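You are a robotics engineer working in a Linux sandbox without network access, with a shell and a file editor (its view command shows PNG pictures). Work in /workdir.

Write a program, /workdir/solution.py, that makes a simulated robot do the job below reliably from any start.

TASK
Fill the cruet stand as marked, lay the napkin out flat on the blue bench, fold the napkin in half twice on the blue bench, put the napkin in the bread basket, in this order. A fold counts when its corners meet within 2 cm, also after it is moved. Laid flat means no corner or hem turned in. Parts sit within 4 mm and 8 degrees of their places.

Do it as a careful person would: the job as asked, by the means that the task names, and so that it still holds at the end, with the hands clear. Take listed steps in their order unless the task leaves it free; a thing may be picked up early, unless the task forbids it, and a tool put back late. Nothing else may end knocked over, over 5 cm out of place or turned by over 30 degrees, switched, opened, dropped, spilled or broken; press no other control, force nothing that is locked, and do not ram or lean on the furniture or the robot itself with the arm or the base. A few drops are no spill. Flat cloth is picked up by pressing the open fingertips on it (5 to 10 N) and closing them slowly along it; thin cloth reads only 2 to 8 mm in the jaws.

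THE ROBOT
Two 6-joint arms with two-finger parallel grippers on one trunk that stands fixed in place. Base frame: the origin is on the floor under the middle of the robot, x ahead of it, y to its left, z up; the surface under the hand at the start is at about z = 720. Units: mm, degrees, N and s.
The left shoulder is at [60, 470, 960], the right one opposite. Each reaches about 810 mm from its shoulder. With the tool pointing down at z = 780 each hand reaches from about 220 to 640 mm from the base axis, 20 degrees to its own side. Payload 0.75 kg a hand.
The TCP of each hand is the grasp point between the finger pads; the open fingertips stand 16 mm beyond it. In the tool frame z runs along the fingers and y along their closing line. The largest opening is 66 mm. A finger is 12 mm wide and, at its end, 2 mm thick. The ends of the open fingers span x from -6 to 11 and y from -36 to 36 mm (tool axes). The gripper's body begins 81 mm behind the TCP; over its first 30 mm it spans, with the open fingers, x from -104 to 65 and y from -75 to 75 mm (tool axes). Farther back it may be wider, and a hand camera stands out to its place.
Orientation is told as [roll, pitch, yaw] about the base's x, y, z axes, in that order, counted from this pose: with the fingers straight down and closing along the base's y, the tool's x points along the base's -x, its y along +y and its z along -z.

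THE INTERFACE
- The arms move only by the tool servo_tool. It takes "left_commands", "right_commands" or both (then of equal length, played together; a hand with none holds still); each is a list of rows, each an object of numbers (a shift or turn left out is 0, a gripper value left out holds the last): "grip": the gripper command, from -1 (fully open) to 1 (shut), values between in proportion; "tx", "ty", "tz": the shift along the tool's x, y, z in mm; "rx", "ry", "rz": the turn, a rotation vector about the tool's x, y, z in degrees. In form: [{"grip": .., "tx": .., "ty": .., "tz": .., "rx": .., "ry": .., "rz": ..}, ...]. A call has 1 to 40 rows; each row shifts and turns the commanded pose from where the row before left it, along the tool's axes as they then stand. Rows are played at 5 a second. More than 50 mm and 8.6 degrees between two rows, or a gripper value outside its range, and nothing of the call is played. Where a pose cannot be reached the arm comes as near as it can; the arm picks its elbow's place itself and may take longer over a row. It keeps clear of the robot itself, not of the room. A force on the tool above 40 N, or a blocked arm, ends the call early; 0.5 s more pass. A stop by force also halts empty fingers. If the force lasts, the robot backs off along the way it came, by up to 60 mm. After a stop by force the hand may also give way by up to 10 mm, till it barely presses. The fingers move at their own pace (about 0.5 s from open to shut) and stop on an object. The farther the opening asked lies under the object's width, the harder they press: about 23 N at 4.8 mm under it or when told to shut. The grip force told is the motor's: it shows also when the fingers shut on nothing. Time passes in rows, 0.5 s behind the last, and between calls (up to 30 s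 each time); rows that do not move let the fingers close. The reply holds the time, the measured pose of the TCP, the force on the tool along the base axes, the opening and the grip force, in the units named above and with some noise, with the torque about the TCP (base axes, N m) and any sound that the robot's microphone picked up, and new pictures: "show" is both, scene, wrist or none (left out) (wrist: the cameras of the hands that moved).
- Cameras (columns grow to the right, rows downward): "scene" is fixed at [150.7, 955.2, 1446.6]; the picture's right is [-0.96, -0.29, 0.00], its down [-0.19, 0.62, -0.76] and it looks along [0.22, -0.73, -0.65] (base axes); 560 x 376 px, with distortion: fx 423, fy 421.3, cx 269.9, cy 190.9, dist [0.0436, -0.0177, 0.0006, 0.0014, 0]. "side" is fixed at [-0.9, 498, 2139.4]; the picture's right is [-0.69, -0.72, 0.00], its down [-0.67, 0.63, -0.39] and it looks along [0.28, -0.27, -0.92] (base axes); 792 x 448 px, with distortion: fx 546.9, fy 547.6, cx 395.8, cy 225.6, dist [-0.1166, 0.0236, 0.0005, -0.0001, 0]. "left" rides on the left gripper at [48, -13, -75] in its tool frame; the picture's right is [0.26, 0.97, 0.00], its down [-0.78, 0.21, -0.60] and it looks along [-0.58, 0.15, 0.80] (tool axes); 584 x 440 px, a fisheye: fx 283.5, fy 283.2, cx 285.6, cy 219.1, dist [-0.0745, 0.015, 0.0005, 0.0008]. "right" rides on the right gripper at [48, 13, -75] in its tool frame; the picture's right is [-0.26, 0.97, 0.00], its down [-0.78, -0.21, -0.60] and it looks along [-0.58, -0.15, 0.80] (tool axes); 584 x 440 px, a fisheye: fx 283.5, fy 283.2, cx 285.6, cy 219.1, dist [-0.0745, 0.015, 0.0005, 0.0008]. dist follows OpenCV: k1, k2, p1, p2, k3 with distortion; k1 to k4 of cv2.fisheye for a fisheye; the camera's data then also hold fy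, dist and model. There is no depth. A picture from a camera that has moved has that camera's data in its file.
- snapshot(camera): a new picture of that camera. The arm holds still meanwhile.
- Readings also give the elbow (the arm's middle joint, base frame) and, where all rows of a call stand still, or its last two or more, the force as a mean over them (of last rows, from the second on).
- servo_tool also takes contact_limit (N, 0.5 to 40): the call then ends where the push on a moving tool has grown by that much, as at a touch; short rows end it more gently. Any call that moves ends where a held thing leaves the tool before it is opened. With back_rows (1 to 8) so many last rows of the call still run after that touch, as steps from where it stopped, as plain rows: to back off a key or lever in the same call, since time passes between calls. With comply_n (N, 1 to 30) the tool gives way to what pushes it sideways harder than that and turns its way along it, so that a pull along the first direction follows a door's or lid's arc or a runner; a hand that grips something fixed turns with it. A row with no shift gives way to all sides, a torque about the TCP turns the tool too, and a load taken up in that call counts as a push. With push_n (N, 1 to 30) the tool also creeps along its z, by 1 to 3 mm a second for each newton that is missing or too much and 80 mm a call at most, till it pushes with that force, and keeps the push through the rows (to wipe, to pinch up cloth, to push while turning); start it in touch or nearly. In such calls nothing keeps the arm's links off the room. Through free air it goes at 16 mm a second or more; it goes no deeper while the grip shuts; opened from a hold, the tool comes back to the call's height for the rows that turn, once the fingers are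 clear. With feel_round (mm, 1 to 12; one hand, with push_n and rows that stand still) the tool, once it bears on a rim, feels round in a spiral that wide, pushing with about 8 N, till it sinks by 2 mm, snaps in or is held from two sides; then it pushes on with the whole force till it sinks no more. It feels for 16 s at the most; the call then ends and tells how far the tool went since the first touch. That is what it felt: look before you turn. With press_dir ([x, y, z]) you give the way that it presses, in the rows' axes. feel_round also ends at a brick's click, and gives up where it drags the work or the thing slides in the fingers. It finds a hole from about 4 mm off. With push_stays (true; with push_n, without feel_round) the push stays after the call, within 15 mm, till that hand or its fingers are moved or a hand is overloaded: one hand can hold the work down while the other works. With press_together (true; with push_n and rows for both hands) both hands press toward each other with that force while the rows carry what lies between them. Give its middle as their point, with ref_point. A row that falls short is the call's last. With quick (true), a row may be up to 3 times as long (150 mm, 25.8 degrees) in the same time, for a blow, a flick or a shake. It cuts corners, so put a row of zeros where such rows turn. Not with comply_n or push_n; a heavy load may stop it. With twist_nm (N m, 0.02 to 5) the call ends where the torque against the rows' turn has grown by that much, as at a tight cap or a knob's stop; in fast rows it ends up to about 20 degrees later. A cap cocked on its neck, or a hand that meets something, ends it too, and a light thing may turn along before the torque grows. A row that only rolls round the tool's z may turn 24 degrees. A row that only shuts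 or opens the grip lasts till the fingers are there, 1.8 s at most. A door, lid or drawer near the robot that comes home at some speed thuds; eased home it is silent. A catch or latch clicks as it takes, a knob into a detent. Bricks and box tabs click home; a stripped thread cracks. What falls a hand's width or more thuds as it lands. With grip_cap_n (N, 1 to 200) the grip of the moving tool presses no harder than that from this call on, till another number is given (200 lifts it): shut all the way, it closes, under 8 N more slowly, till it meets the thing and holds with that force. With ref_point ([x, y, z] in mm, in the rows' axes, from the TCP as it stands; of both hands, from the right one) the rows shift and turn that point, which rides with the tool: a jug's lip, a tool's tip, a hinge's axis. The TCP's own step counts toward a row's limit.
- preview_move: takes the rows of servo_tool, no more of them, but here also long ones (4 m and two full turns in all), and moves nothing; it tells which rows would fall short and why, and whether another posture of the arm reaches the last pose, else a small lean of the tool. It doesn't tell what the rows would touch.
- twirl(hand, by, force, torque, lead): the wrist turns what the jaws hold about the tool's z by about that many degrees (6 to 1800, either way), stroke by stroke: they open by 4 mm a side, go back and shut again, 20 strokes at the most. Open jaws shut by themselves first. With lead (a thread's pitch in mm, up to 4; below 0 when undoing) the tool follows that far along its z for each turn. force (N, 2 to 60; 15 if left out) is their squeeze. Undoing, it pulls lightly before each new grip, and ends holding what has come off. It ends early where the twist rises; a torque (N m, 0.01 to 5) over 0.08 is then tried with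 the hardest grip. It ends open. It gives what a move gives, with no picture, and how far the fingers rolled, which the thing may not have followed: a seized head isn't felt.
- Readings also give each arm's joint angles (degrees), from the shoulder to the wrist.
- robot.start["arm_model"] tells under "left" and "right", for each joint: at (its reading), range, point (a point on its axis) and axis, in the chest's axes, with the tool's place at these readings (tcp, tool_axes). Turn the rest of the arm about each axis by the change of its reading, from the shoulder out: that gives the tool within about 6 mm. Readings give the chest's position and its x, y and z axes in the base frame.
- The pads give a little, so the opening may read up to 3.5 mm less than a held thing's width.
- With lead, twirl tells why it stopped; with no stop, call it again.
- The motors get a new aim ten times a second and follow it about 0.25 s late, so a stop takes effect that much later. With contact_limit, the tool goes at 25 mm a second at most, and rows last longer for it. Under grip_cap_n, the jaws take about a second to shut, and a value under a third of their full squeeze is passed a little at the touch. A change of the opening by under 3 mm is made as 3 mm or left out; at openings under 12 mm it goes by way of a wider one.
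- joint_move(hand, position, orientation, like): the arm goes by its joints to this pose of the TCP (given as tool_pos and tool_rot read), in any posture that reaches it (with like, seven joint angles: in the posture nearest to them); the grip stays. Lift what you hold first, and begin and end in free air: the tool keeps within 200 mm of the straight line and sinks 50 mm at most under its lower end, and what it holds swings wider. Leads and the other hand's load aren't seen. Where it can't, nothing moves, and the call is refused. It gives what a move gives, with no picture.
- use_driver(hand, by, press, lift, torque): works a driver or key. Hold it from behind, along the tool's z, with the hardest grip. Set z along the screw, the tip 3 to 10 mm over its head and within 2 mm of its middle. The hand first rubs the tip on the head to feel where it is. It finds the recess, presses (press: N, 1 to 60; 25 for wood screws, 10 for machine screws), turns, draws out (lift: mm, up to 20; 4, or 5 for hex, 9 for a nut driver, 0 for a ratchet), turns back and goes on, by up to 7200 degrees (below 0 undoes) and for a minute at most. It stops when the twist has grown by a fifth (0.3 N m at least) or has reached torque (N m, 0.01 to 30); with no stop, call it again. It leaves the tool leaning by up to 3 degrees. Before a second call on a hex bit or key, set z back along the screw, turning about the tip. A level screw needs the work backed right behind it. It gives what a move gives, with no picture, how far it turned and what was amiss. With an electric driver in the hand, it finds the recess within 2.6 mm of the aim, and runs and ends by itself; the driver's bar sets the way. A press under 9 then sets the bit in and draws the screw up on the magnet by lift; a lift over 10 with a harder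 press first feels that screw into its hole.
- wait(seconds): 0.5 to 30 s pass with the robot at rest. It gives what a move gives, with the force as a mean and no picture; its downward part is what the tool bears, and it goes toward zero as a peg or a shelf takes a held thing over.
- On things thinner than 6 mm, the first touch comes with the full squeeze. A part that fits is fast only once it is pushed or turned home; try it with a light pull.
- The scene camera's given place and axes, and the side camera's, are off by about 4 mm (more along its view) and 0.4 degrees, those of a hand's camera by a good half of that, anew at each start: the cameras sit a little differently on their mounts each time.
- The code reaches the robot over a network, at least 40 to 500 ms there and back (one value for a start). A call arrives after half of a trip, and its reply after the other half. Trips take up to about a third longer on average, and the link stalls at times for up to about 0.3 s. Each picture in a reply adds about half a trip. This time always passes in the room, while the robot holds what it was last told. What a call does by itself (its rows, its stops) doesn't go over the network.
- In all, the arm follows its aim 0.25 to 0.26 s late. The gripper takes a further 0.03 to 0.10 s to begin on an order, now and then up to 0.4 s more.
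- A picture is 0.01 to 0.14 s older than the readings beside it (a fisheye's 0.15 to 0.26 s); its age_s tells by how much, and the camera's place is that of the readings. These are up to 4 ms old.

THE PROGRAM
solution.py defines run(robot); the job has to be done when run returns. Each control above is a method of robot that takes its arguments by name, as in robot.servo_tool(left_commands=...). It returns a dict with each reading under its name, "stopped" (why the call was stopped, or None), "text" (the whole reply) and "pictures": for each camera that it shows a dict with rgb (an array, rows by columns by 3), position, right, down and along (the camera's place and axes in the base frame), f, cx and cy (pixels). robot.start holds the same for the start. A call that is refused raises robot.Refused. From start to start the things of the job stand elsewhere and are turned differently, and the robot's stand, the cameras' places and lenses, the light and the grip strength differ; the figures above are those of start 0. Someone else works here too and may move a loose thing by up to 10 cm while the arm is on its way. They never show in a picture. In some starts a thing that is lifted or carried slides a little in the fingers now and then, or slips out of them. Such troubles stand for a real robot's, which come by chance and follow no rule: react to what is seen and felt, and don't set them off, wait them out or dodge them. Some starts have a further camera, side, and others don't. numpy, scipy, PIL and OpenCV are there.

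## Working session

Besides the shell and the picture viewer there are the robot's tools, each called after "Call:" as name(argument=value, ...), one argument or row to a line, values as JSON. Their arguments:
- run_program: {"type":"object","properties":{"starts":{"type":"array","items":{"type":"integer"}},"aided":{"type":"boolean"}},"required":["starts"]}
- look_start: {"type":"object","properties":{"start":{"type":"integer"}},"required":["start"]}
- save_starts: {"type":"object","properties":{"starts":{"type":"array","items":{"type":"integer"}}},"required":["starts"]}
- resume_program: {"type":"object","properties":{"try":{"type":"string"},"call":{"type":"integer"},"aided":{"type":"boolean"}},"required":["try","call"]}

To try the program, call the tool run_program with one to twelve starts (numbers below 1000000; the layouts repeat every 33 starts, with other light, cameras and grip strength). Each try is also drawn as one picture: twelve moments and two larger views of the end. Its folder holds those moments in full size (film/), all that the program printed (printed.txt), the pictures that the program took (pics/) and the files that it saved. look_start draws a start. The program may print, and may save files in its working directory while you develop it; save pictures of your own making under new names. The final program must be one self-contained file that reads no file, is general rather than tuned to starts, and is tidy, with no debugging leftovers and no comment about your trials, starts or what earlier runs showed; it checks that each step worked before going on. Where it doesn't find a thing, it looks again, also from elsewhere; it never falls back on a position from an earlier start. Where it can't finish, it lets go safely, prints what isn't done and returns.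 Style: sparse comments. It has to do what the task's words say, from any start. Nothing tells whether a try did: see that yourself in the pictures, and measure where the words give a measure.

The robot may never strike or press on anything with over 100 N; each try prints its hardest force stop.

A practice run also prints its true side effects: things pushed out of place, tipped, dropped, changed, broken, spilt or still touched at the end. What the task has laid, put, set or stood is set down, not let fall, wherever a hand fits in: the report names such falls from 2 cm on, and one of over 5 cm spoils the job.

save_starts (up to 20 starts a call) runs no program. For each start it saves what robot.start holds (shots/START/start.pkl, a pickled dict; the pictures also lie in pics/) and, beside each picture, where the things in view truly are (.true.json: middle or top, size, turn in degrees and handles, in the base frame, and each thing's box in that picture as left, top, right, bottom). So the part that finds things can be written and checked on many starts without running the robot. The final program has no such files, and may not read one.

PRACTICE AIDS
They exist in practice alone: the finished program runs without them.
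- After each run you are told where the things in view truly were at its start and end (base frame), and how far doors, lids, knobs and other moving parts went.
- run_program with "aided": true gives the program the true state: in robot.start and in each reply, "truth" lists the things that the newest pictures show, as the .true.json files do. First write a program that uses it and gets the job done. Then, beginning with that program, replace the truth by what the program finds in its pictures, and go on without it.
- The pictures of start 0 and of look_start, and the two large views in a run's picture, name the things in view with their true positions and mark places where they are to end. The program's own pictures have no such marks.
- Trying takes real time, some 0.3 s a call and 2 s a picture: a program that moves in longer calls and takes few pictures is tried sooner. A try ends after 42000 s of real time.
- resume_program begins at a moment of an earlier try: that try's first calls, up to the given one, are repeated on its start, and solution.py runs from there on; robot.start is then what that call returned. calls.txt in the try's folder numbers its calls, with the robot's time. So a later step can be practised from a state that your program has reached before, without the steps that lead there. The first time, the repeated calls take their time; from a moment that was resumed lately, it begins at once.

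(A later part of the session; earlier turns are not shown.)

```bash
cd /workdir && cat dev/parts/10_base.py dev/parts/20_stand.py
```

```text
"""Fills the cruet stand, spreads the napkin, folds it twice and lays it in the bread basket."""
import functools
import itertools
import re

import cv2
import numpy as np
from scipy import ndimage
from scipy.optimize import least_squares
from scipy.spatial import cKDTree
from scipy.spatial.transform import Rotation

BENCH_Z = 720.0
UP = np.array([0.0, 0.0, 1.0])
SOFTNESS = np.array([0.33, 0.2, 0.15, 0.4, 0.4, 0.4])  # degrees a newton metre
TOOL_DOWN = np.diag([-1.0, 1.0, -1.0])


class Unfinished(Exception):
    """The job cannot be carried on."""


class Mishap(Exception):
    """A move went wrong; the step can be begun again."""


# ---------------------------------------------------------------- geometry

def turn(vector):
    return Rotation.from_rotvec(np.radians(vector)).as_matrix()


def turn_of(matrix):
    return np.degrees(Rotation.from_matrix(matrix).as_rotvec())


def about_z(angle):
    c, s = np.cos(np.radians(angle)), np.sin(np.radians(angle))
    return np.array([[c, -s, 0], [s, c, 0], [0, 0, 1.0]])


def about_y(angle):
    c, s = np.cos(np.radians(angle)), np.sin(np.radians(angle))
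    return np.array([[c, 0, s], [0, 1.0, 0], [-s, 0, c]])


def tool_axes(angles):
    roll, pitch, yaw = angles
    c, s = np.cos(np.radians(roll)), np.sin(np.radians(roll))
    return about_z(yaw) @ about_y(pitch) @ np.array([[1.0, 0, 0], [0, c, -s], [0, s, c]]) @ TOOL_DOWN


def tool_angles(axes):
    return Rotation.from_matrix(axes @ TOOL_DOWN).as_euler("xyz", degrees=True)


def wrap(angle):
    return (angle + 180) % 360 - 180


def norm(vector):
    return np.linalg.norm(vector, axis=-1)


def unit(vector):
    vector = np.asarray(vector, float)
    return vector / (norm(vector)[..., None] + 1e-12)


def heading(vector):
    return np.degrees(np.arctan2(vector[1], vector[0]))


def toward(angle):
    return np.array([np.cos(np.radians(angle)), np.sin(np.radians(angle))])


def at_height(points, z):
    points = np.asarray(points, float)[..., :2]
    return np.concatenate([points, np.full(points.shape[:-1] + (1,), z)], -1)


def raised(pose, height):
    return np.asarray(pose, float) + [0, 0, height, 0, 0, 0]


# ---------------------------------------------------------------- cameras

class View:
    """A picture with its camera's pose; a hand's picture follows that arm's calibration."""

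    def __init__(self, picture, arm=None):
        self.rgb = np.asarray(picture["rgb"])
        self.focal = np.array([picture["f"], picture.get("fy", picture["f"])], float)
        self.middle = np.array([picture["cx"], picture["cy"]], float)
        self.dist = np.array(picture.get("dist", np.zeros(5)), float)
        self.fisheye = picture.get("model") == "fisheye"
        axes = np.array([picture["right"], picture["down"], picture["along"]], float).T
        self.told = np.array(picture["position"], float), Rotation.from_matrix(axes).as_matrix()
        self.arm = arm
        self.position, self.axes = self.told
        if arm:
            self.joints, self.width = arm.joints.copy(), arm.width
            self.told_tool = arm.forward(self.joints)
            self.update()

    def pose_with(self, errors):
        p0, r0 = self.told_tool
        p1, r1 = self.arm.frame(self.joints, errors)
        return (p1 + r1 @ (r0.T @ (self.told[0] - p0) + errors[6:9]),
                r1 @ turn(errors[9:12]) @ r0.T @ self.told[1])

    def update(self):
        if self.arm:
            self.position, self.axes = self.pose_with(self.arm.errors)
            self.tool = self.arm.frame(self.joints)
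        return self

    def project(self, points, pose=None):
        position, axes = pose or (self.position, self.axes)
        local = (np.asarray(points, float) - position) @ axes
        xy, z, k = local[..., :2], local[..., 2:], self.dist
        if self.fisheye:
            radius = norm(xy)[..., None] + 1e-9
            angle = np.minimum(np.arctan2(radius, z), 1.6)
            s = angle ** 2
            flat = xy / radius * angle * (1 + s * (k[0] + s * (k[1] + s * (k[2] + s * k[3]))))
        else:
            xy = np.clip(xy / np.maximum(z, 1), -1.6, 1.6)
            s = np.sum(xy ** 2, -1, keepdims=True)
            flat = (xy * (1 + s * (k[0] + s * (k[1] + s * k[4])))
                    + 2 * xy.prod(-1, keepdims=True) * k[[2, 3]] + (s + 2 * xy ** 2) * k[[3, 2]])
        return flat * self.focal + self.middle

    def rays(self, pixels):
        flat = (np.asarray(pixels, float) - self.middle) / self.focal
        k, seen = self.dist, norm(flat)[..., None] + 1e-9
        true = seen
        for _ in range(8):
            s = true ** 2
            true = seen / (1 + s * (k[0] + s * (k[1] + (s * (k[2] + s * k[3]) if self.fisheye else 0))))
        angle = true if self.fisheye else np.arctan(true)
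        return np.concatenate([flat / seen * np.sin(angle), np.cos(angle)], -1) @ self.axes.T

    def on_plane(self, pixels, z):
        rays = self.rays(pixels)
        return self.position + rays * ((z - self.position[2]) / np.minimum(rays[..., 2:], -1e-3))


def sample(image, pixels, border=0):
    grid = np.asarray(pixels, np.float32)
    shape = grid.shape[:-1]
    count = int(np.prod(shape))
    flat = np.zeros((-(-count // 1024) * 1024, 2), np.float32)
    flat[:count] = grid.reshape(-1, 2)
    values = cv2.remap(image, flat.reshape(-1, 1024, 2), None, cv2.INTER_LINEAR, borderValue=(border,) * 4)
    return values.reshape((-1,) + image.shape[2:])[:count].reshape(shape + image.shape[2:])


def disc(radius):
    return cv2.getStructuringElement(cv2.MORPH_ELLIPSE, (2 * int(radius) + 1,) * 2)


class Grid:
    """A level raster: rows run along x, columns along y."""

    def __init__(self, low, high, step):
        self.low, self.step = np.array(low, float), step
        self.shape = tuple(np.ceil((np.array(high) - self.low) / step).astype(int))
        self.points = self.point(np.stack(np.indices(self.shape), -1))

    def point(self, cell):
        return self.low + np.asarray(cell) * self.step

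    def cell(self, point):
        return (np.asarray(point)[..., :2] - self.low) / self.step

    def read(self, image, points, border=0):
        return sample(image, self.cell(points)[..., ::-1], border)


# ---------------------------------------------------------------- arms

class Arm:
    """Poses are true ones, as [x, y, z, roll, pitch, yaw] with the yaw not wrapped."""

    def __init__(self, start, name):
        self.name, self.side = name, 1 if name == "left" else -1
        model, used = start["arm_model"][name], [0, 1, 3, 4, 5, 6]
        points = np.array(model["point"])[used] + start["chest position"]
        self.shoulder = points[1]
        self.upper, self.fore = norm(points[2] - points[1]), norm(points[4] - points[2])
        self.hand = norm(np.array(model["tcp"]) + start["chest position"] - points[4])
        self.crank = np.degrees(np.arccos(self.fore / self.upper))
        self.limits = np.array(model["range"])[used]
        self.errors = np.zeros(15)  # joint zeros, the camera's shift and turn on its mount, the shoulder's shift
        self.grip = -1.0
        self.read(start)
        self.command = self.joints - self.lag(self.joints)[0]
        self.goal = self.pose()

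    def read(self, reply):
        self.force = np.array(reply[self.name + "_force"], float)
        self.width = reply[self.name + "_grip_width"]
        told = np.array(reply[self.name + "_joint angles"], float)[[0, 1, 3, 4, 5, 6]]
        fine = self.inverse(np.array(reply[self.name + "_tool_pos"]),
                            tool_axes(reply[self.name + "_tool_rot"]), told)[0]
        self.joints = fine if np.abs(fine - told).max() < 0.5 else told

    def forward(self, q):
        base = about_z(-self.side * q[0])
        fore = base @ about_y(q[1] + q[2])
        axes = fore @ about_z(-self.side * q[3]) @ about_y(q[4]) @ about_z(-self.side * q[5])
        elbow = self.shoulder + self.upper * (base @ about_y(q[1] + self.crank))[:, 2]
        return elbow + self.fore * fore[:, 2] + self.hand * axes[:, 2], axes

    def inverse(self, position, axes, near):
        """Joint angles for a pose, and how many degrees the elbow is from being stretched."""
        wrist = position - self.hand * axes[:, 2] - self.shoulder
        span, azimuth = norm(wrist), heading(wrist)
        cosine = (span ** 2 - self.upper ** 2 - self.fore ** 2) / (2 * self.upper * self.fore)
        bend = np.arccos(np.clip(cosine, -1, 1))
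        lift = np.degrees(np.arctan2(norm(wrist[:2]), wrist[2])
                          - np.arctan2(self.fore * np.sin(bend), self.upper + self.fore * np.cos(bend)))
        bend = np.degrees(bend)
        rest = (about_z(azimuth) @ about_y(lift + bend)).T @ axes
        first, last = heading(rest[:, 2]), heading([-rest[2, 0], rest[2, 1]])
        middle = np.degrees(np.arccos(np.clip(rest[2, 2], -1, 1)))
        options = np.array([[-self.side * azimuth, lift - self.crank, bend + self.crank,
                             -self.side * (first + flip), middle * (1 - flip / 90), -self.side * (last + flip)]
                            for flip in (0, 180)])
        options = near + wrap(options - near)
        q = options[np.argmin(np.abs(options - near)[:, 3:].sum(1))]
        return q, bend - 10 if cosine < 1 else -10 - 100 * (cosine - 1)

    def posture(self, pose, most_twist=100):
        """The usual joint angles for a pose, with the wrist bent downward and its roll told by the yaw."""
        roll = self.side * (pose[5] - heading(pose[:2] - self.shoulder[:2]))
        q, spare = self.solve(pose, np.array([0, 0, 90, 0, 80, roll]))
        if wrap(q[4]) < 0 or abs(q[3]) > 60:
            twist = wrap(q[3] + 180 * (wrap(q[4]) < 0))
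            q, spare = self.solve(pose, np.array([0, 0, 90, twist, 60, roll - twist]))
        return q, min(spare, q[4] - 12, most_twist - abs(q[3]))

    def frame(self, joints=None, errors=None):
        errors = self.errors if errors is None else errors
        position, axes = self.forward((self.joints if joints is None else joints) + errors[:6])
        return position + errors[12:], axes

    def solve(self, pose, near):
        """The readings at which the tool truly has this pose, and how many degrees the joints have to spare."""
        q, spare = self.inverse(pose[:3] - self.errors[12:], tool_axes(pose[3:]), near + self.errors[:6])
        # a stretched elbow may come back bent the wrong way
        q = q - self.errors[:6] + max(0, self.crank + 12 - q[2]) * np.array([0, -0.5, 1, 0, -0.5, 0])
        return q, min(spare, (q - self.limits[:, 0]).min(), (self.limits[:, 1] - q).min(), q[2] - self.crank - 10)

    def pose(self):
        position, axes = self.frame()
        angles = tool_angles(axes)
        expected = self.side * (self.joints[5] - self.joints[0])
        angles[2] = expected + wrap(angles[2] - expected)
        return np.r_[position, angles]

    def lag(self, q):
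        """How far the soft joints sag from their command, and how far friction lets them trail it."""
        sines = np.sin(np.radians([q[1] + self.crank, q[1] + q[2], q[1] + q[2] + q[4]]))
        elbow = 3.0 * sines[1] + 0.65 * sines[2]
        shoulder = 5.4 * sines[0] + elbow
        return (np.array([0, 0.2 * shoulder, 0.12 * elbow, 0, 0, 0]),
                np.array([0.18, 0.5 + 0.11 * abs(shoulder), 0.45, 0.15, 0.25, 0.18]))

    def give(self, force):
        """How far a force on the fingers shifts and turns the tool."""
        here, axes = self.frame()
        slopes = np.array([self.frame(self.joints + step)[0] - here for step in np.eye(6)])
        there, bent = self.frame(self.joints + SOFTNESS * (slopes @ force) * 0.0573)
        return np.r_[there - here, wrap(tool_angles(bent) - tool_angles(axes))]

    def drag(self):
        """Where each joint stands in its friction band: 1 when it is being drawn upward, -1 downward."""
        sag, friction = self.lag(self.joints)
        return (self.command + sag - self.joints) / friction

    def assume(self, drag):
        sag, friction = self.lag(self.joints)
        self.command = self.joints - sag + drag * friction

    def rows(self, poses, grips):
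        """Servo rows that lead through the poses; with each, its joint command and how the joints then move."""
        q, drag = self.joints, np.clip(self.drag(), -1, 1)
        position, axes = self.forward(self.command)
        rows, states, run = [], [], np.zeros(6)
        for pose, grip in zip(poses, grips):
            step = self.solve(pose, q)[0] - q
            q, drag = q + step, np.clip(drag + step / 0.06, -1, 1)
            run = np.where(run * step > 0, run, 0) + step
            sag, friction = self.lag(q)
            aim, aim_axes = self.forward(q - sag + drag * friction)
            shift, twist = axes.T @ (aim - position), turn_of(axes.T @ aim_axes)
            shift, twist = shift * min(1, 49.5 / (norm(shift) + 1e-9)), twist * min(1, 8.5 / (norm(twist) + 1e-9))
            position, axes = position + axes @ shift, axes @ turn(twist)
            rows.append(dict(zip(("tx", "ty", "tz", "rx", "ry", "rz", "grip"), map(float, [*shift, *twist, grip]))))
            states.append((self.inverse(position, axes, q)[0], run))
        return rows, states


def grip_for(width):
    return float(np.clip(1 - width / 33.0, -1, 1))


class Rig:
    def __init__(self, robot):
        self.robot = robot
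        self.left, self.right = Arm(robot.start, "left"), Arm(robot.start, "right")
        self.arms = [self.left, self.right]
        self.fixed = [name for name in ("side", "scene") if name in robot.start["pictures"]]
        self.rested = True

    def other(self, arm):
        return self.right if arm is self.left else self.left

    def note(self, reply):
        self.reply, self.rested = reply, False
        for arm in self.arms:
            arm.read(reply)
        return reply["stopped"]

    def play(self, paths, grips=None, pressing=False, **options):
        """Plays equally long lists of poses, one a row; returns why it was stopped, or None."""
        first, count = 0, len(next(iter(paths.values())))
        grips = {arm: np.broadcast_to((grips or {}).get(arm, arm.grip), count) for arm in paths}
        while first < count:
            last = first + int(np.ceil((count - first) / np.ceil((count - first) / 40)))
            commands, states = {}, {}
            for arm, path in paths.items():
                commands[arm.name + "_commands"], states[arm] = arm.rows(path[first:last], grips[arm][first:last])
            stopped = self.note(self.robot.servo_tool(**commands, **options))
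            cut = re.search(r"(?:the arm can:|stopped in) row (\d+)", self.reply["text"])
            if cut:
                last = min(last, first + max(1, int(cut[1])))
            for arm, path in paths.items():
                (arm.command, run), arm.goal = states[arm][last - first - 1], np.array(path[last - 1])
                arm.grip = float(grips[arm][last - 1])
                if stopped or cut and norm(arm.pose()[:3] - arm.goal[:3]) > 12:
                    arm.command, arm.goal = arm.joints - arm.lag(arm.joints)[0], arm.pose()
                elif not pressing:
                    known = np.where(np.abs(run) > 1, np.sign(run), 0)
                    arm.assume(np.clip(arm.drag(), np.where(known > 0, 0.8, -1.2), np.where(known < 0, -0.8, 1.2)))
            # bunched cloth that settles in the jaws is told as lost
            if stopped and not ("left the tool" in stopped and all(1 < arm.width < 12 for arm in paths)):
                return stopped
            if any(norm(arm.goal[:3] - path[last - 1][:3]) > 60 for arm, path in paths.items()):
                return "out of reach"
            first = last
        return None

    def move(self, routes, speed=170, grips=None, **options):
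        """Moves the arms together along straight lines through their waypoints."""
        routes = {arm: np.vstack([arm.goal, np.atleast_2d(route)]) for arm, route in routes.items()}
        paths = {arm: [] for arm in routes}
        for leg in range(len(next(iter(routes.values()))) - 1):
            steps = np.array([route[leg + 1] - route[leg] for route in routes.values()])
            count = int(max(norm(steps[:, :3]).max() / (speed / 5), norm(steps[:, 3:]).max() / 7)) + 1
            for (arm, route), step in zip(routes.items(), steps):
                paths[arm] += [route[leg] + step * (k + 1) / count for k in range(count)]
        return self.play(paths, grips, **options)

    def travel(self, routes, speed=170, grips=None):
        stopped = self.move(routes, speed, grips)
        if stopped:
            raise Mishap("an arm was stopped on its way: " + stopped)

    def settle(self, arms, within=1.0, tries=4):
        for _ in range(tries):
            off = [arm for arm in arms if norm(arm.pose()[:3] - arm.goal[:3]) > within]
            if not off:
                break
            self.play({arm: [arm.goal] for arm in off})

    def set_grip(self, grips, rows=2, **options):
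        commands = {}
        for arm, grip in grips.items():
            commands[arm.name + "_commands"] = [{"grip": float(g)} for g in np.linspace(arm.grip, grip, rows + 1)[1:]]
            arm.grip = grip
        return self.note(self.robot.servo_tool(**commands, **options))

    def wait(self, seconds):
        self.note(self.robot.wait(seconds=seconds))
        self.rested = True

    def look(self, camera):
        arm = camera if isinstance(camera, Arm) else None
        if arm and not self.rested:
            self.wait(0.5)
        name = arm.name if arm else camera
        return View(self.robot.snapshot(camera=name)["pictures"][name], arm)


# ---------------------------------------------------------------- seeing: edges and masks

def finger_outline(width, sign):
    """Cross-sections of one finger in the tool frame."""
    levels = [(16, -2, 10, 2), (0, -3, 12, 8), (-25, -9, 18, 15), (-50, -15, 27, 22), (-72, -28, 25, 24)]
    return [np.array([[x, sign * (width / 2 + y), z] for x in (x0, x1) for y in (-1, thick)], float)
            for z, x0, x1, thick in levels]


def paint_hull(mask, view, points):
    pixels = np.clip(view.project(points), -2000, 2000)
    cv2.fillConvexPoly(mask, cv2.convexHull(np.round(pixels).astype(np.int32)), 1)


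def blind(view, margin=6):
    """Where a picture shows the hand's own fingers, or nothing."""
    mask = np.zeros(view.rgb.shape[:2], np.uint8)
    if view.arm:
        position, axes = view.tool
        for sign in (1, -1):
            sections = finger_outline(view.width, sign)
            for a, b in zip(sections, sections[1:]):
                steps = np.linspace(a, b, 4)
                for k in range(3):
                    paint_hull(mask, view, steps[k:k + 2].reshape(-1, 3) @ axes.T + position)
        mask[norm(np.stack(np.indices(mask.shape)[::-1], -1) - view.middle) > view.focal[0]] = 1
        mask[int(view.middle[1] + 0.62 * view.focal[1]):] = 1
        mask = cv2.dilate(mask, disc(margin))
    mask[:2] = mask[-2:] = mask[:, :2] = mask[:, -2:] = 1
    return mask


def edge_normals(view, points, tangents, outward, pose=None):
    pixels = view.project(points, pose)
    along = view.project(points + 0.5 * tangents, pose) - pixels
    normals = unit(along[..., ::-1] * [1, -1])
    side = np.sum(normals * (view.project(points + 0.5 * outward, pose) - pixels), -1)
    return pixels, normals * np.sign(side)[..., None]


def nearest_edges(image, pixels, normals, reach, strength):
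    """The strongest step near each pixel along its normal; strength turns colour steps into a number."""
    offsets = np.arange(-reach - 1, reach + 1.01, 0.5)
    values = sample(image, pixels[:, None] + normals[:, None] * offsets[:, None])
    steps, offsets = strength(values[:, :-2] - values[:, 2:]), offsets[1:-1]
    best = np.argmax((steps * np.exp(-0.5 * (offsets / reach) ** 2))[:, 1:-1], 1) + 1
    a, b, c = (steps[np.arange(len(best)), best + k] for k in (-1, 0, 1))
    shift = offsets[best] + 0.5 * np.clip(0.5 * (a - c) / np.minimum(a - 2 * b + c, -1e-6), -1, 1)
    return pixels + normals * shift[:, None], b


def smooth(view, sigma=0.7):
    return cv2.GaussianBlur(view.rgb.astype(np.float32), (0, 0), sigma)


def circle(count):
    angles = np.linspace(0, 2 * np.pi, count, endpoint=False)
    return np.stack([np.cos(angles), np.sin(angles), np.zeros(count)], -1)


# ---------------------------------------------------------------- the cruet stand

STAND_HALF = np.array([85.0, 70.0])
STAND_TOP = BENCH_Z + 26
WELL_FLOOR = BENCH_Z + 8
HANDLE = np.array([0.0, 28.0])
HANDLE_TOP = BENCH_Z + 156
# The wells as they are marked, with the lettering upright: OLIO, ACETO; SALE, STECCHINI, PEPE.
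WELLS = {"oil flask": (-43, 28, 26), "vinegar flask": (43, 28, 26),
         "salt shaker": (-56, -36, 18), "toothpick pot": (0, -36, 18), "pepper shaker": (56, -36, 18)}


def stand_edges():
    points, normals = [], []
    for x, y, radius in WELLS.values():
        ring = circle(int(radius * 1.3))
        points.append([x, y, 0] + radius * ring)
        normals.append(-ring)
    wells = sum(map(len, points))
    for axis, sign in itertools.product((0, 1), (1, -1)):
        side = np.zeros((30, 3))
        side[:, 1 - axis] = np.linspace(-0.92, 0.92, 30) * STAND_HALF[1 - axis]
        side[:, axis] = sign * STAND_HALF[axis]
        points.append(side)
        normals.append(np.tile(sign * np.eye(3)[axis], (30, 1)))
    points = np.vstack(points)
    return points, np.vstack(normals), np.arange(len(points)) < wells


def on_stand(stand, points):
    """From the stand's frame, whose origin is the middle of its top, to the base frame."""
    return np.asarray(points, float) @ about_z(stand[2]).T + [stand[0], stand[1], STAND_TOP]


def stand_pattern(yaw, step):
    reach = int(125 / step)
    local = (np.stack(np.indices((2 * reach + 1,) * 2), -1) - reach) * step @ about_z(yaw)[:2, :2]
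    outside = (np.abs(local) - STAND_HALF).max(-1)
    pattern = (outside < 0).astype(np.float32)
    for x, y, radius in WELLS.values():
        pattern[norm(local - [x, y]) < radius] = 0.35
    weight = (outside < 14).astype(np.float32)
    return pattern, weight


def stand_guesses(view, around=None, hidden=None):
    """Likely [x, y, yaw] of the stand in one picture, best first."""
    step = 3.0
    grid = Grid((30, -250), (820, 820), step) if around is None else Grid(around[:2] - 175, around[:2] + 175, step)
    pixels = view.project(at_height(grid.points, STAND_TOP))
    wood = sample(smooth(view) @ np.float32([0.8, 0.5, -0.55]), pixels)
    seen = (sample(blind(view) if hidden is None else hidden, pixels, 1) == 0).astype(np.float32)
    guesses = []
    for yaw in np.arange(0, 360, 6.0) if around is None else around[2] + np.arange(-9, 10, 3):
        pattern, weight = stand_pattern(yaw, step)
        n, f, ff, t, tt, ft = (cv2.matchTemplate(a, b * weight, cv2.TM_CCORR) for a, b in [
            (seen, 1), (wood * seen, 1), (wood ** 2 * seen, 1),
            (seen, pattern), (seen, pattern ** 2), (wood * seen, pattern)])
        n = np.maximum(n, 1)
        spread = np.maximum(ff - f * f / n, 100 * n) * np.maximum(tt - t * t / n, 0.05 * n)
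        score = (ft - f * t / n) / np.sqrt(spread) * np.minimum(1, n / weight.sum() + 0.3)
        cell = np.unravel_index(np.argmax(score), score.shape)
        guesses.append((score[cell], np.r_[grid.point(np.array(cell) + len(pattern) // 2), yaw]))
    guesses.sort(key=lambda guess: -guess[0])
    kept = []
    for score, guess in guesses:
        if score > 0.35 and all(abs(wrap(guess[2] - other[2])) > 30 for other in kept):
            kept.append(guess)
    return kept[:3]


class Sighting:
    """A camera's pose in the stand's frame, fitted to the edges of the stand's top."""

    def __init__(self, view, stand, hidden=None, reaches=(8, 6, 4, 3, 2, 2)):
        self.view = view
        hidden = blind(view) if hidden is None else hidden
        points, normals, in_well = stand_edges()
        image = smooth(view)
        channels = np.where(in_well[:, None], [0.45, 0.55, 0.0], [1.0, 0.2, -0.4])
        position = about_z(-stand[2]) @ (view.position - on_stand(stand, np.zeros(3)))
        axes = about_z(-stand[2]) @ view.axes
        prior = np.array([80, 80, 80, 40, 40, 40, 4.0])
        fit = np.zeros(7)
        self.count = self.share = 0

        def pose(x):
            return position + x[:3], turn(x[3:6]) @ axes

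        for reach in reaches:
            pixels, across = edge_normals(view, points, np.cross(normals, UP), normals, pose(fit))
            found, step = nearest_edges(image, pixels, across, reach, lambda d: np.einsum("nkc,nc->nk", d, channels))
            shown = sample(hidden, pixels, 1) == 0
            good = shown & (step > 3)
            if good.sum() < 40:
                return

            def misfit(x):
                gaps = np.sum((view.project(points[good], pose(x)) - found[good]) * across[good], 1)
                return np.r_[gaps + x[6], x / prior]

            result = least_squares(misfit, fit, loss="cauchy", f_scale=reach / 6, max_nfev=12)
            fit = result.x
        close = np.abs(result.fun[:-7]) < 0.7
        self.count = int(close.sum())
        self.share = min(((close & (in_well[good] == kind)).sum() + 6) / ((shown & (in_well == kind)).sum() + 6)
                         for kind in (True, False))
        self.position, self.axes = pose(fit)
        spread = np.linalg.inv(result.jac.T @ result.jac)[:6, :6] * 0.45 ** 2
        self.whiten = np.linalg.inv(np.linalg.cholesky(spread + np.diag([0.3] * 3 + [0.06] * 3) ** 2))

    def sure(self, count=55):
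        return self.count >= count and self.share > 0.58

    def stand(self):
        """Where the stand is by this picture alone."""
        axes = self.view.axes @ self.axes.T
        middle = self.view.on_plane(self.view.project(np.zeros(3), (self.position, self.axes)), STAND_TOP)
        return np.r_[middle[:2], heading(axes[:, 0])]

    def misfit(self, errors, stand):
        position, axes = self.view.pose_with(errors)
        back = about_z(-stand[2])
        return self.whiten @ np.r_[back @ (position - on_stand(stand, np.zeros(3))) - self.position,
                                   turn_of(back @ axes @ self.axes.T)]


def sight_stand(view, around=None, hidden=None):
    """Looks for the stand near where it was, then anywhere."""
    for guesses in ([lambda: [around], lambda: stand_guesses(view, around, hidden)] if around is not None else []) + [
            lambda: stand_guesses(view, None, hidden)]:
        sightings = [sighting for sighting in (Sighting(view, guess, hidden) for guess in guesses()) if sighting.sure()]
        if sightings:
            return max(sightings, key=lambda sighting: sighting.count)
    return None


class Calibration:
    """Fits the arms' joint zeros and camera mounts, and the stand's place, to all sightings of the stand."""

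    PRIOR = np.array([2, 1, 1, 4, 3, 4, 1.8, 1.8, 1.8, 0.25, 0.25, 0.25, 8, 8, 3])

    def __init__(self, arms):
        self.arms, self.sightings, self.places = arms, [], []

    @property
    def stand(self):
        return self.places[-1] if self.places else None

    def add(self, sighting):
        """Returns whether the stand turned out to have been moved."""
        known = sum(old.view.arm is sighting.view.arm for old, _ in self.sightings)
        seen = sighting.stand()
        limits = (6, 2.5) if known >= 5 else (30, 6) if known >= 2 else (90, 15)
        same = [norm(seen[:2] - place[:2]) < limits[0] and abs(wrap(seen[2] - place[2])) < limits[1]
                for place in self.places]
        moved = not any(same[-1:])
        if moved and len(same) > 1 and same[-2]:
            self.places.pop()
            self.sightings = [entry for entry in self.sightings if entry[1] < len(self.places)]
        elif moved:
            self.places.append(seen)
        self.sightings.append((sighting, len(self.places) - 1))
        self.solve()
        return moved

    def forget(self, arm):
        self.sightings = [entry for entry in self.sightings if entry[0].view.arm is not arm]
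        self.solve()

    def solve(self):
        state = np.r_[np.concatenate([arm.errors for arm in self.arms]), np.ravel(self.places)]
        prior = np.r_[np.tile(self.PRIOR ** -2.0, 2), np.zeros(len(state) - 30)]
        for again in range(3):
            matrix, slope = np.diag(prior + 1e-6), prior * state
            for sighting, place in self.sightings:
                used = np.r_[15 * self.arms.index(sighting.view.arm) + np.arange(15), 30 + 3 * place + np.arange(3)]
                x = state[used]
                misfit = sighting.misfit(x[:15], x[15:])
                if not hasattr(sighting, "slopes") or np.abs(sighting.at - x).max() > 1:
                    sighting.at = x
                    sighting.slopes = np.array([sighting.misfit(y[:15], y[15:]) - misfit
                                                for y in x + 0.01 * np.eye(18)]).T / 0.01
                weight = 1 / (1 + misfit @ misfit / 25) if again or sighting is not self.sightings[-1][0] else 1
                matrix[np.ix_(used, used)] += weight * sighting.slopes.T @ sighting.slopes
                slope[used] += weight * sighting.slopes.T @ misfit
            state = state - np.linalg.solve(matrix, slope)
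        for k, arm in enumerate(self.arms):
            arm.errors = state[15 * k:15 * k + 15]
            arm.goal = arm.pose()
        self.places = list(state[30:].reshape(-1, 3))
```

```bash
cd /workdir && cat dev/parts/30_room.py dev/parts/40_things.py dev/parts/50_survey.py
```

```text
# ---------------------------------------------------------------- clearance

TIP = 16.0
TOUCH_Z = BENCH_Z + 3
DECK_EDGE, DECK_TOP = 181.0, 838.0
PEDESTAL_RADIUS, PEDESTAL_TOP = 105.0, 920.0
BASKET_HALF, BASKET_FLOOR, BASKET_RIM = 125.0, BENCH_Z + 6, BENCH_Z + 30


def box_surface(x, y, z, step):
    axes = [np.linspace(a, b, int(abs(b - a) / step) + 2) for a, b in (x, y, z)]
    points = np.stack(np.meshgrid(*axes, indexing="ij"), -1)
    inner = np.zeros(points.shape[:3], bool)
    inner[1:-1, 1:-1, 1:-1] = True
    return points[~inner]


@functools.lru_cache(None)
def hand_shape(side, width):
    """Points on the gripper in the tool frame."""
    parts = [box_surface((-28, 25), (-75, 75), (-97, -72), 14),
             box_surface((25, 65), (-26 * side, 0), (-92, -68), 14),
             box_surface((-117, -40), (-28, 28), (-137, -93), 16),
             box_surface((-40, 25), (-25, 25), (-225, -97), 20)]
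    for sign, z in itertools.product((1, -1), np.linspace(-72, TIP, 12)):
        low, high, thick = (np.interp(z, (-72, -50, -25, 0, TIP), values)
                            for values in ((-28, -24, -17, -8, -6), (28, 28, 20, 13, 11), (24, 22, 15, 8, 3)))
        parts.append([[x, sign * (width / 2 + y), z] for x in np.linspace(low, high, 4) for y in (0, thick)])
    return np.vstack(parts)


def hand_points(arm, pose, width):
    return hand_shape(arm.side, int(width)) @ tool_axes(pose[3:]).T + pose[:3]


def link_points(arm, pose):
    """Points along the middles of the forearm and the upper arm."""
    q = arm.posture(pose)[0] + arm.errors[:6]
    elbow = arm.shoulder + arm.upper * (about_z(-arm.side * q[0]) @ about_y(q[1] + arm.crank))[:, 2]
    wrist = pose[:3] - arm.hand * tool_axes(pose[3:])[:, 2]
    return np.vstack([np.linspace(wrist, elbow, 12), np.linspace(elbow, arm.shoulder, 8)[1:5]])


def outside(*depths):
    """The distance from a solid, given how far a point lies beyond each of its perpendicular bounds."""
    return (np.sqrt(sum(np.maximum(depth, 0) ** 2 for depth in depths))
            + np.minimum(functools.reduce(np.maximum, depths), 0))


def from_post(points, xy, radius, top):
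    return outside(norm(points[..., :2] - xy[:2]) - radius, points[..., 2] - top)


def from_block(points, place, half, top):
    local = np.abs((points[..., :2] - place[:2]) @ about_z(place[2])[:2, :2]) - half
    return outside(local[..., 0], local[..., 1], points[..., 2] - top)


def from_deck(points):
    return outside(points[..., 0] - DECK_EDGE, points[..., 2] - DECK_TOP, DECK_TOP - 52 - points[..., 2])


def from_stand(points, stand):
    local = (points - on_stand(stand, np.r_[HANDLE, 0])) @ about_z(stand[2])
    ring = outside(np.abs(local[..., 0]) - 3, norm(local[..., 1:] - [0, HANDLE_TOP - 21 - STAND_TOP]) - 22)
    return np.minimum.reduce([from_block(points, stand, STAND_HALF, STAND_TOP), ring,
                              from_post(points, on_stand(stand, np.r_[HANDLE, 0]), 4, HANDLE_TOP - 20)])


class Room:
    """What is known to stand on and around the bench."""

    def __init__(self, calibration):
        self.calibration = calibration
        self.ledge, self.basket, self.loose, self.seated = None, None, {}, []

    @property
    def stand(self):
        return self.calibration.stand

    def seat(self, cruet, stand=None):
        return at_height(on_stand(self.stand if stand is None else stand, cruet.well), WELL_FLOOR)

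    def feet(self, stand=None):
        return {**self.loose, **{cruet: self.seat(cruet, stand) for cruet in self.seated}}

    def hidden(self, view, margin=6, but=None, stand=None):
        """Where a picture shows fingers or cruets."""
        mask = blind(view, margin)
        for cruet, foot in self.feet(stand).items():
            for rings in cruet.rings(2) if cruet is not but else ():
                points = rings + foot
                points[:, 2] = np.maximum(points[:, 2], STAND_TOP if cruet in self.seated else 0)
                paint_hull(mask, view, points)
        return mask

    def in_basket(self, points, margin=0):
        return from_block(at_height(points, 0), self.basket, BASKET_HALF, 2000).max() < -margin

    @property
    def front(self):
        return max(self.ledge[0] - 540, DECK_EDGE)

    def before_ledge(self, points):
        return self.ledge[0] + self.ledge[1] * points[..., 1] - points[..., 0]

    def gap(self, points, without=()):
        """How far each point is from the nearest thing, the bench's top aside."""
        z, gaps = points[..., 2], [from_deck(points)]
        if self.ledge:
            gaps.append(self.before_ledge(points) - 4 + 0.6 * np.maximum(z - BENCH_Z - 60, 0))
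        if self.basket is not None and "basket" not in without:
            gaps.append(np.maximum(from_block(points, self.basket, BASKET_HALF, BASKET_RIM),
                                   -from_block(points, self.basket, BASKET_HALF - 14, 2000)))
        if "stand" not in without:
            gaps.append(from_stand(points, self.stand))
        for cruet, foot in self.feet().items():
            if cruet not in without:
                apart = norm(points[..., :2] - foot[:2])
                gaps += [outside(apart - radius, z - foot[2] - top) for radius, top in cruet.steps]
        return np.minimum.reduce(gaps)

    def clearance(self, arm, pose, width, without=()):
        points = hand_points(arm, pose, width)
        body = points[(points - pose[:3]) @ tool_axes(pose[3:])[:, 2] < -25]
        position, axes = arm.forward(arm.posture(pose)[0])
        told = hand_shape(arm.side, int(width)) @ axes.T + position  # the robot guards itself by its readings
        return min(self.gap(points, without).min(), body[:, 2].min() - BENCH_Z, from_deck(told).min() + 4,
                   from_post(told, arm.shoulder, PEDESTAL_RADIUS, PEDESTAL_TOP).min() - 2,
                   self.gap(link_points(arm, pose), without).min() - 30)


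def between_hands(arms, poses, width):
    clouds = [(hand_points(arm, pose, width), link_points(arm, pose)) for arm, pose in zip(arms, poses)]
    return min(cKDTree(a).query(b)[0].min() - 30 * (i + j) - 4
               for (i, a), (j, b) in itertools.product(enumerate(clouds[0]), enumerate(clouds[1])))


def tip_of(pose):
    return pose[:3] + TIP * tool_axes(pose[3:])[:, 2]


def tipped(tip, axes, yaw):
    """The pose with the fingertips at a point, its yaw near the given one."""
    angles = tool_angles(axes)
    angles[2] = yaw + wrap(angles[2] - yaw)
    return np.r_[tip - TIP * axes[:, 2], angles]


def leaned(arm, pose, spare=14):
    """The pose, leaning outward about the fingertips as far as the reach asks."""
    tip, axes = tip_of(pose), tool_axes(pose[3:])
    hinge = np.cross(unit(np.r_[tip[:2] - arm.shoulder[:2], 0]), UP)
    best = (-999, pose)
    for tilt in range(0, 46 if tip[2] < BENCH_Z + 60 else 76, 3):
        moved = tipped(tip, turn(tilt * hinge) @ axes, pose[5])
        room = arm.posture(moved)[1]
        if room > (spare if tip[2] > BENCH_Z + 120 else 5):
            return moved
        best = max(best, (room - tilt / 10, moved), key=lambda entry: entry[0])
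    return best[1]


def leaning(arm, tip, yaw):
    return leaned(arm, tipped(tip, tool_axes([0, 0, yaw]), yaw))


# ---------------------------------------------------------------- seeing the cruets, the ledge and the basket

# Colours are ranges of log(red / green), log(blue / green) and log(green), counted from the bench's colour.
BLUE = ((-0.09, 0.09), (-0.07, 0.1), (-0.9, 0.5))
WOOD = ((0.24, 0.62), (-0.95, -0.28), (-0.7, 0.5))
CORK = ((0.26, 0.45), (-0.62, -0.33), (-0.15, 0.5))
METAL = ((0.12, 0.28), (-0.26, -0.09), (-0.45, 0.6))
FLASK = ((24.5, 72), (20.5, 82), (15.5, 90), (11.5, 126))


class Cruet:
    """steps: radii and the heights they reach to; wall: how high its outside is a plain cylinder."""

    def __init__(self, name, steps, wall, body, top):
        self.name, self.steps, self.wall, self.body, self.top = name, steps, wall, body, top
        self.radius, self.height = steps[0][0], steps[-1][1]
        self.taper = [(64, 25), (93, 10)] if self.height > 100 else [(57, 17), (64, 12), (70, 4)]
        self.well = np.r_[WELLS[name][:2], 0]

    def rings(self, more=0):
        """Rings around each step, in its own frame."""
        bottoms = [0] + [top for _, top in self.steps]
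        return [np.vstack([(radius + more) * circle(12) + z * UP for z in (bottom - more, top + more)])
                for (radius, top), bottom in zip(self.steps, bottoms)]


CRUETS = [Cruet("oil flask", FLASK, 63, ((0.08, 0.28), (-3, -0.42), (-0.7, 0.5)), CORK),
          Cruet("vinegar flask", FLASK, 63, ((0.4, 3), (-0.2, 0.3), (-2.2, -0.4)), CORK),
          Cruet("toothpick pot", ((16.5, 52), (12, 66)), 50, ((-0.6, -0.11), (0.13, 0.6), (-2.2, 0)),
                ((0.3, 0.65), (-0.75, -0.18), (-2.2, -0.25))),
          Cruet("salt shaker", ((16.5, 64),), 56, METAL, METAL),
          Cruet("pepper shaker", ((16.5, 64),), 56, ((-0.1, 0.17), (-0.12, 0.12), (-2, -0.7)), METAL)]


def tones(view):
    if not hasattr(view, "tones"):
        logs = np.log(smooth(view, 0.6) + 12)
        pixels = view.project(at_height(Grid((220, -500), (700, 700), 10).points, BENCH_Z))
        values = sample(logs, pixels)[sample(blind(view), pixels, 1) == 0]
        blue = values[(values[:, 2] - values[:, 0] > 0.2) & (values[:, 1] > 4)]
        red, green, blue = np.moveaxis(logs - (np.median(blue, 0) if len(blue) else [4.95, 5.1, 5.25]), -1, 0)
        view.tones = np.stack([red - green, blue - green, green], -1).astype(np.float16)
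    return view.tones


def likeness(view, colour):
    low, high = np.float32(colour).T
    values = tones(view).astype(np.float32)
    return np.clip(0.5 + np.minimum(values - low, high - values) / np.float32([0.06, 0.08, 0.25]), 0, 1).min(-1)


def upright_scores(cruet, views, feet):
    """How well the colours in the pictures agree with the cruet standing at each of these places."""
    radius, total, count = cruet.radius, 0, 0
    for view in views:
        near = unit(at_height(view.position - feet, 0))
        side = np.cross(UP, near)
        body = [feet + radius * (0.8 * near + a * side) + z * cruet.wall * UP for z in (0.15, 0.7) for a in (-0.6, 0.6)]
        around = [feet + (radius + 7) * way + z * UP for way, z in ((side, 25), (-side, 25), (near, 0))]
        top = [feet + 5 * way + (cruet.height - 1) * UP for way in (side, -side)]
        pixels = view.project(np.array(body + around + top))
        shown = sample(blind(view), pixels, 1).max(0) == 0
        own, cap = sample(likeness(view, cruet.body), pixels[:7]), sample(likeness(view, cruet.top), pixels[7:])
        weight = shown * np.minimum(1, (450 / norm(view.position - feet)) ** 2)
        total += weight * (own[:4].mean(0) - own[4:].mean(0)) * (0.3 + 0.7 * cap.mean(0))
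        count += weight
    return total / (count + 0.1 * np.sqrt(len(views)))


def spot(cruet, views, room, low, high, step=5.0):
    """Where the cruet stands on the bench, or None."""
    feet = at_height(Grid(low, high, step).points, BENCH_Z)
    scores = upright_scores(cruet, views, feet)
    scores *= ((room.before_ledge(feet) > cruet.radius - 8) & (feet[..., 0] > room.front)
               & (from_block(feet, room.stand, STAND_HALF, STAND_TOP) > cruet.radius - 8))
    best, found = 0.06, None
    for _ in range(3):
        cell = np.unravel_index(np.argmax(scores), scores.shape)
        if scores[cell] > 0.1:
            near = sorted(views, key=lambda view: norm(view.position - feet[cell]))[:7]
            foot, share = fit_cruet(cruet, near, feet[cell])
            if share > 0.5 and scores[cell] * share ** 2 > best:
                best, found = scores[cell] * share ** 2, foot
        scores[norm(feet - feet[cell]) < 30] = 0
    return found


def fit_cruet(cruet, views, foot, reaches=(6, 4, 3, 2)):
    """Fits an upright cruet's place and seeming radius to its outline; also tells what share of that was found."""
    images, masks = [smooth(view, 0.6) for view in views], [blind(view, 3) for view in views]
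    heights = np.linspace(3, cruet.wall - 12, 14)
    fit, share = np.zeros(3), 0
    shifted = lambda points, normals, x: points + np.r_[x[:2], 0] + x[2] * normals
    for reach in reaches:
        edges, shown = [], 0
        for view, image, mask in zip(views, images, masks):
            eye = (view.position - foot - fit)[:2]
            graze = np.degrees(np.arccos(min(cruet.radius / norm(eye), 0.9)))
            ways = np.r_[[-graze] * 14, [graze] * 14, np.linspace(-graze, graze, 16)]
            normals = at_height(toward(heading(eye) + ways).T, 0)
            points = foot + cruet.radius * normals + np.r_[heights, heights, np.zeros(16)][:, None] * UP
            wall = (np.arange(len(ways)) < 28)[:, None]
            pixels, across = edge_normals(view, shifted(points, normals, fit), np.where(wall, UP, np.cross(UP, normals)),
                                          np.where(wall, normals, normals - UP))
            found, step = nearest_edges(image, pixels, across, reach, norm)
            free = sample(mask, pixels, 1) == 0
            good, shown = free & (step > 4), shown + free.sum()
            edges.append((view, points[good], normals[good], found[good], across[good]))
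        if sum(len(edge[1]) for edge in edges) < 12:
            return foot, 0

        def misfit(x):
            return np.concatenate([np.sum((view.project(shifted(points, normals, x)) - found) * across, 1)
                                   for view, points, normals, found, across in edges] + [x / [6, 6, 2]])

        result = least_squares(misfit, fit, loss="cauchy", f_scale=reach / 4, max_nfev=12)
        fit, share = result.x, (np.abs(result.fun[:-3]) < max(1, reach / 2)).sum() / max(shown, 24)
    return foot + np.r_[fit[:2], 0], share


def bands(cruet, view, foot, axis):
    """How the colour changes up the near side of a cruet, each half millimetre."""
    heights = np.arange(cruet.wall - 25, cruet.height - 5 + 10 * (cruet.height < 100), 0.5)
    radii = np.interp(heights, *zip(*[(0, cruet.radius)] + cruet.taper))
    near = unit(np.cross(axis, np.cross(view.position - foot, axis)))
    ways = np.array([turn(angle * axis) @ near for angle in range(-40, 41, 4)])
    points = foot + heights[:, None, None] * axis + radii[:, None, None] * ways
    colours = sample(np.log(smooth(view, 1.0) + 20), view.project(points))
    return np.median(colours[2:] - colours[:-2], 1)


def band_shift(before, after):
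    """By how many millimetres the bands have moved, and how well they then agree."""
    agree = [unit(before[max(0, k):len(before) + min(0, k)].ravel()) @ unit(after[max(0, -k):len(after) - max(0, k)].ravel())
             for k in range(-24, 25)]
    return np.argmax(agree) / 2 - 12, max(agree)


def from_above(views, grid, z, colour):
    """How like a colour each cell of a level looks, averaged over the pictures that show it, and their number."""
    total = count = 0
    for view in views:
        pixels = view.project(at_height(grid.points, z))
        shown = sample(blind(view), pixels, 1) == 0
        total, count = total + shown * sample(likeness(view, colour), pixels), count + shown
    return (total / np.maximum(count, 1)).astype(np.float32), count


def find_ledge(views):
    """Where the blue top ends, as x at y = 0 and its slope along y."""
    grid = Grid((560, -400), (860, 600), 2.0)
    blue, count = from_above(views, grid, BENCH_Z, BLUE)
    best = (0, None)
    for slope, x in itertools.product(np.linspace(-0.04, 0.04, 9), np.arange(600, 830, 2.0)):
        ys = grid.points[0, ::4, 1]
        points = np.stack([x + slope * ys + np.array([[-5], [5]]), [ys, ys]], -1)
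        near, far = grid.read(blue, points) * (grid.read(np.float32(count > 0), points).min(0) == 1)
        best = max(best, ((near - far).sum(), (x, slope)), key=lambda entry: entry[0])
    return best[1] if best[0] > 20 else None


def find_basket(views, around):
    """The basket's [x, y, yaw], from its rim."""
    grid = Grid(around - 330, around + 330, 2.0)
    wood, count = from_above(views, grid, BASKET_RIM - 3, WOOD)
    seen, best = np.float32(count > 0), (0.8, None)
    for yaw in np.arange(-44, 45, 2.0):
        local = np.abs((np.stack(np.indices((185, 185)), -1) - 92) * 2.0 @ about_z(yaw)[:2, :2]) - (BASKET_HALF - 40)
        beyond = outside(local[..., 0], local[..., 1]) - 40
        rim, outer = np.float32((beyond < 0) & (beyond > -12)), np.float32((beyond > 0) & (beyond < 12))
        mean = lambda weight: (cv2.matchTemplate(wood, weight, cv2.TM_CCORR)
                               / np.maximum(cv2.matchTemplate(seen, weight, cv2.TM_CCORR), 0.6 * weight.sum()))
        score = 1.5 * (mean(rim) - mean(outer))
        cell = np.unravel_index(np.argmax(score), score.shape)
        best = max(best, (score[cell], np.r_[grid.point(np.array(cell) + 92), yaw]), key=lambda entry: entry[0])
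    return best[1]


# ---------------------------------------------------------------- looking around

def camera_on_tool(arm):
    """The hand camera's place, and the middle of its free field of view, in the tool frame."""
    return np.array([48.0, -13.0 * arm.side, -75.0]), unit([-0.2, 0.05 * arm.side, 0.98])


def viewpoint(arm, target, yaw, slant, distance):
    """The pose from which the hand's camera sees the target along a ray that leans toward yaw."""
    place, ray = camera_on_tool(arm)
    angles = np.array([0.0, 11.5 - slant, yaw])
    return np.r_[np.asarray(target) - tool_axes(angles) @ (place + distance * ray), angles]


def aimed(arm, wrist, target, roll):
    """The pose with the wrist at this point and the camera on the target, rolled about its line of sight."""
    place, axes = camera_on_tool(arm)[0] + [0, 0, arm.hand], TOOL_DOWN
    for _ in range(8):
        line = unit(target - wrist - axes @ place)
        yaw = heading((target - wrist)[:2])
        level = about_z(yaw) @ about_y(11.5 - np.degrees(np.arctan2(line[:2] @ toward(yaw), -line[2])))
        axes = turn(roll * line) @ level @ TOOL_DOWN
    return np.r_[wrist + arm.hand * axes[:, 2], tool_angles(axes)]


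def in_reach(arm, poses, spare=8):
    return all(arm.posture(pose)[1] > spare for pose in np.atleast_2d(poses))


class Survey:
    """Finds the things and calibrates the arms on the stand."""

    def __init__(self, rig):
        self.rig, self.calibration = rig, Calibration(rig.arms)
        self.room = Room(self.calibration)

    def parking(self, arm):
        return np.array([380, arm.side * 520, 1080, 0, 0, 0.0])

    def go(self, arm, pose, width=None, floor=930):
        """To a pose by a way that leads over everything on the bench."""
        route = [pose]
        if arm.goal[2] < floor - 5:
            route.insert(0, within_reach(arm, raised(arm.goal, floor - arm.goal[2]), 3))
        if pose[2] < floor - 5:
            route.insert(-1, within_reach(arm, raised(pose, floor - pose[2]), 3))
        self.rig.travel({arm: route}, 220, width and {arm: grip_for(width)})

    def park(self, arm):
        self.go(arm, self.parking(arm))

    def see(self, arm, pose):
        self.go(arm, pose, 66, 910)
        return self.rig.look(arm)

    def see_stand(self, view, around=None):
        around = self.room.stand if around is None else around
        sighting = sight_stand(view, around, self.room.hidden(view, stand=around))
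        if sighting:
            self.calibration.add(sighting)
        return sighting

    def find_stand(self, around=None):
        left, around = self.rig.left, self.room.stand if around is None else around
        places = [(320, 330), (320, 130), (320, 530), (500, 330), (500, 130), (500, 530)]
        for x, y in ([] if around is None else [np.maximum(around[:2], (300, 0))]) + places:
            view = self.see(left, within_reach(left, viewpoint(left, [x, y, STAND_TOP], 0, 11.5 + (x - 320) / 12, 400)))
            if self.see_stand(view, around):
                return view
        raise Unfinished("the cruet stand was not found")

    def calibrate(self, arm, poses, wanted):
        """Sees the stand in several postures."""
        views, seen = [], 0
        for pose in poses:
            if seen < wanted and in_reach(arm, pose, 8):
                views.append(self.see(arm, pose))
                seen += self.see_stand(views[-1]) is not None
        if seen < 4:
            raise Unfinished("the %s hand could not see the cruet stand" % arm.name)
        return views

    def middle(self):
        return on_stand(self.calibration.stand, np.zeros(3))

    def near_poses(self, arm):
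        for yaw, slant, distance in [(80, 30, 300), (140, 15, 280), (20, 0, 270), (-60, 35, 320), (-120, 25, 300),
                                     (-170, 35, 380), (-90, 5, 270), (-30, 20, 300), (40, 20, 300)]:
            options = [viewpoint(arm, self.middle(), yaw, slant + more, distance + farther)
                       for farther in range(0, 301, 30) for more in (0, 8, 16, 24, -10)]
            yield from [pose for pose in options if in_reach(arm, pose, 15) and pose[2] > 915 and pose[0] > 215][:1]

    def far_poses(self, arm):
        for azimuth, radius, z, roll in [(62, 540, 1130, 0), (68, 560, 1080, 40), (52, 560, 1090, 30),
                                         (45, 550, 1080, -25), (55, 500, 1170, -45), (66, 560, 1070, -30),
                                         (66, 500, 1200, 20), (56, 570, 1060, 0), (60, 530, 1140, 45)]:
            wrist = np.r_[arm.shoulder[:2] + radius * toward(azimuth), z]
            yield aimed(arm, wrist, self.middle(), roll)

    def overview(self, arm, target):
        line = target[:2] - arm.shoulder[:2]
        radius = np.clip(norm(line) - 200, 220, 510)
        wrist = arm.shoulder + np.r_[radius * unit(line), min(330, np.sqrt(580 ** 2 - radius ** 2))]
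        return aimed(arm, wrist, at_height(arm.shoulder[:2] + max(norm(line) - 50, radius + 30) * unit(line), BENCH_Z), 0)

    def sweep(self, shift=0):
        """Pictures of the bench around the stand."""
        left, views = self.rig.left, []
        for x, across, yaw in [(400, 160, 30), (560, 130, 0), (620, -130, -15), (450, -170, -45)]:
            target = [x - shift / 2, self.room.stand[1] + across + np.sign(across) * shift, BENCH_Z]
            pose = viewpoint(left, target, yaw + shift / 4, 28, 400)
            views.append(self.see(left, within_reach(left, np.r_[max(pose[0], 290), pose[1:]])))
        return views

    def see_basket(self):
        right, room = self.rig.right, self.room
        views = []
        for target in ([] if room.basket is None else [room.basket[:2]]) + [
                np.array([x, room.stand[1] + across]) for x, across in ((380, -580), (420, -440), (360, -720))]:
            views.append(self.see(right, self.overview(right, target)))
            found = find_basket(views[-2:], target)
            if found is not None:
                room.basket = found
                return views
        raise Unfinished("the bread basket was not found")

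    def begin(self):
        """Calibrates both arms and finds the stand, the ledge and the basket; returns the left hand's pictures."""
        (left, right), room = self.rig.arms, self.room
        self.park(right)
        views = [self.find_stand()]
        views += self.calibrate(left, self.near_poses(left), 7)
        for _ in range(3):
            places = len(self.calibration.places)
            self.park(left)
            self.calibrate(right, self.far_poses(right), 6)
            self.park(right)
            views.append(self.find_stand())
            if len(self.calibration.places) == places:
                break
            self.calibration.forget(right)
        views = [view.update() for view in views]
        for shift in (0, 80):
            views += self.sweep(shift)
            room.ledge = room.ledge or find_ledge(views[-4:] + self.see_basket())
            if room.ledge:
                self.park(right)
                return views
        raise Unfinished("the end of the bench was not found")


def within_reach(arm, pose, spare=10):
    """The pose, drawn toward the shoulder as far as needed."""
    inward = np.r_[unit(arm.shoulder[:2] - pose[:2]), np.zeros(4)]
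    for back in range(0, 300, 10):
        if in_reach(arm, pose + back * inward, spare):
            return pose + back * inward
    return pose
```

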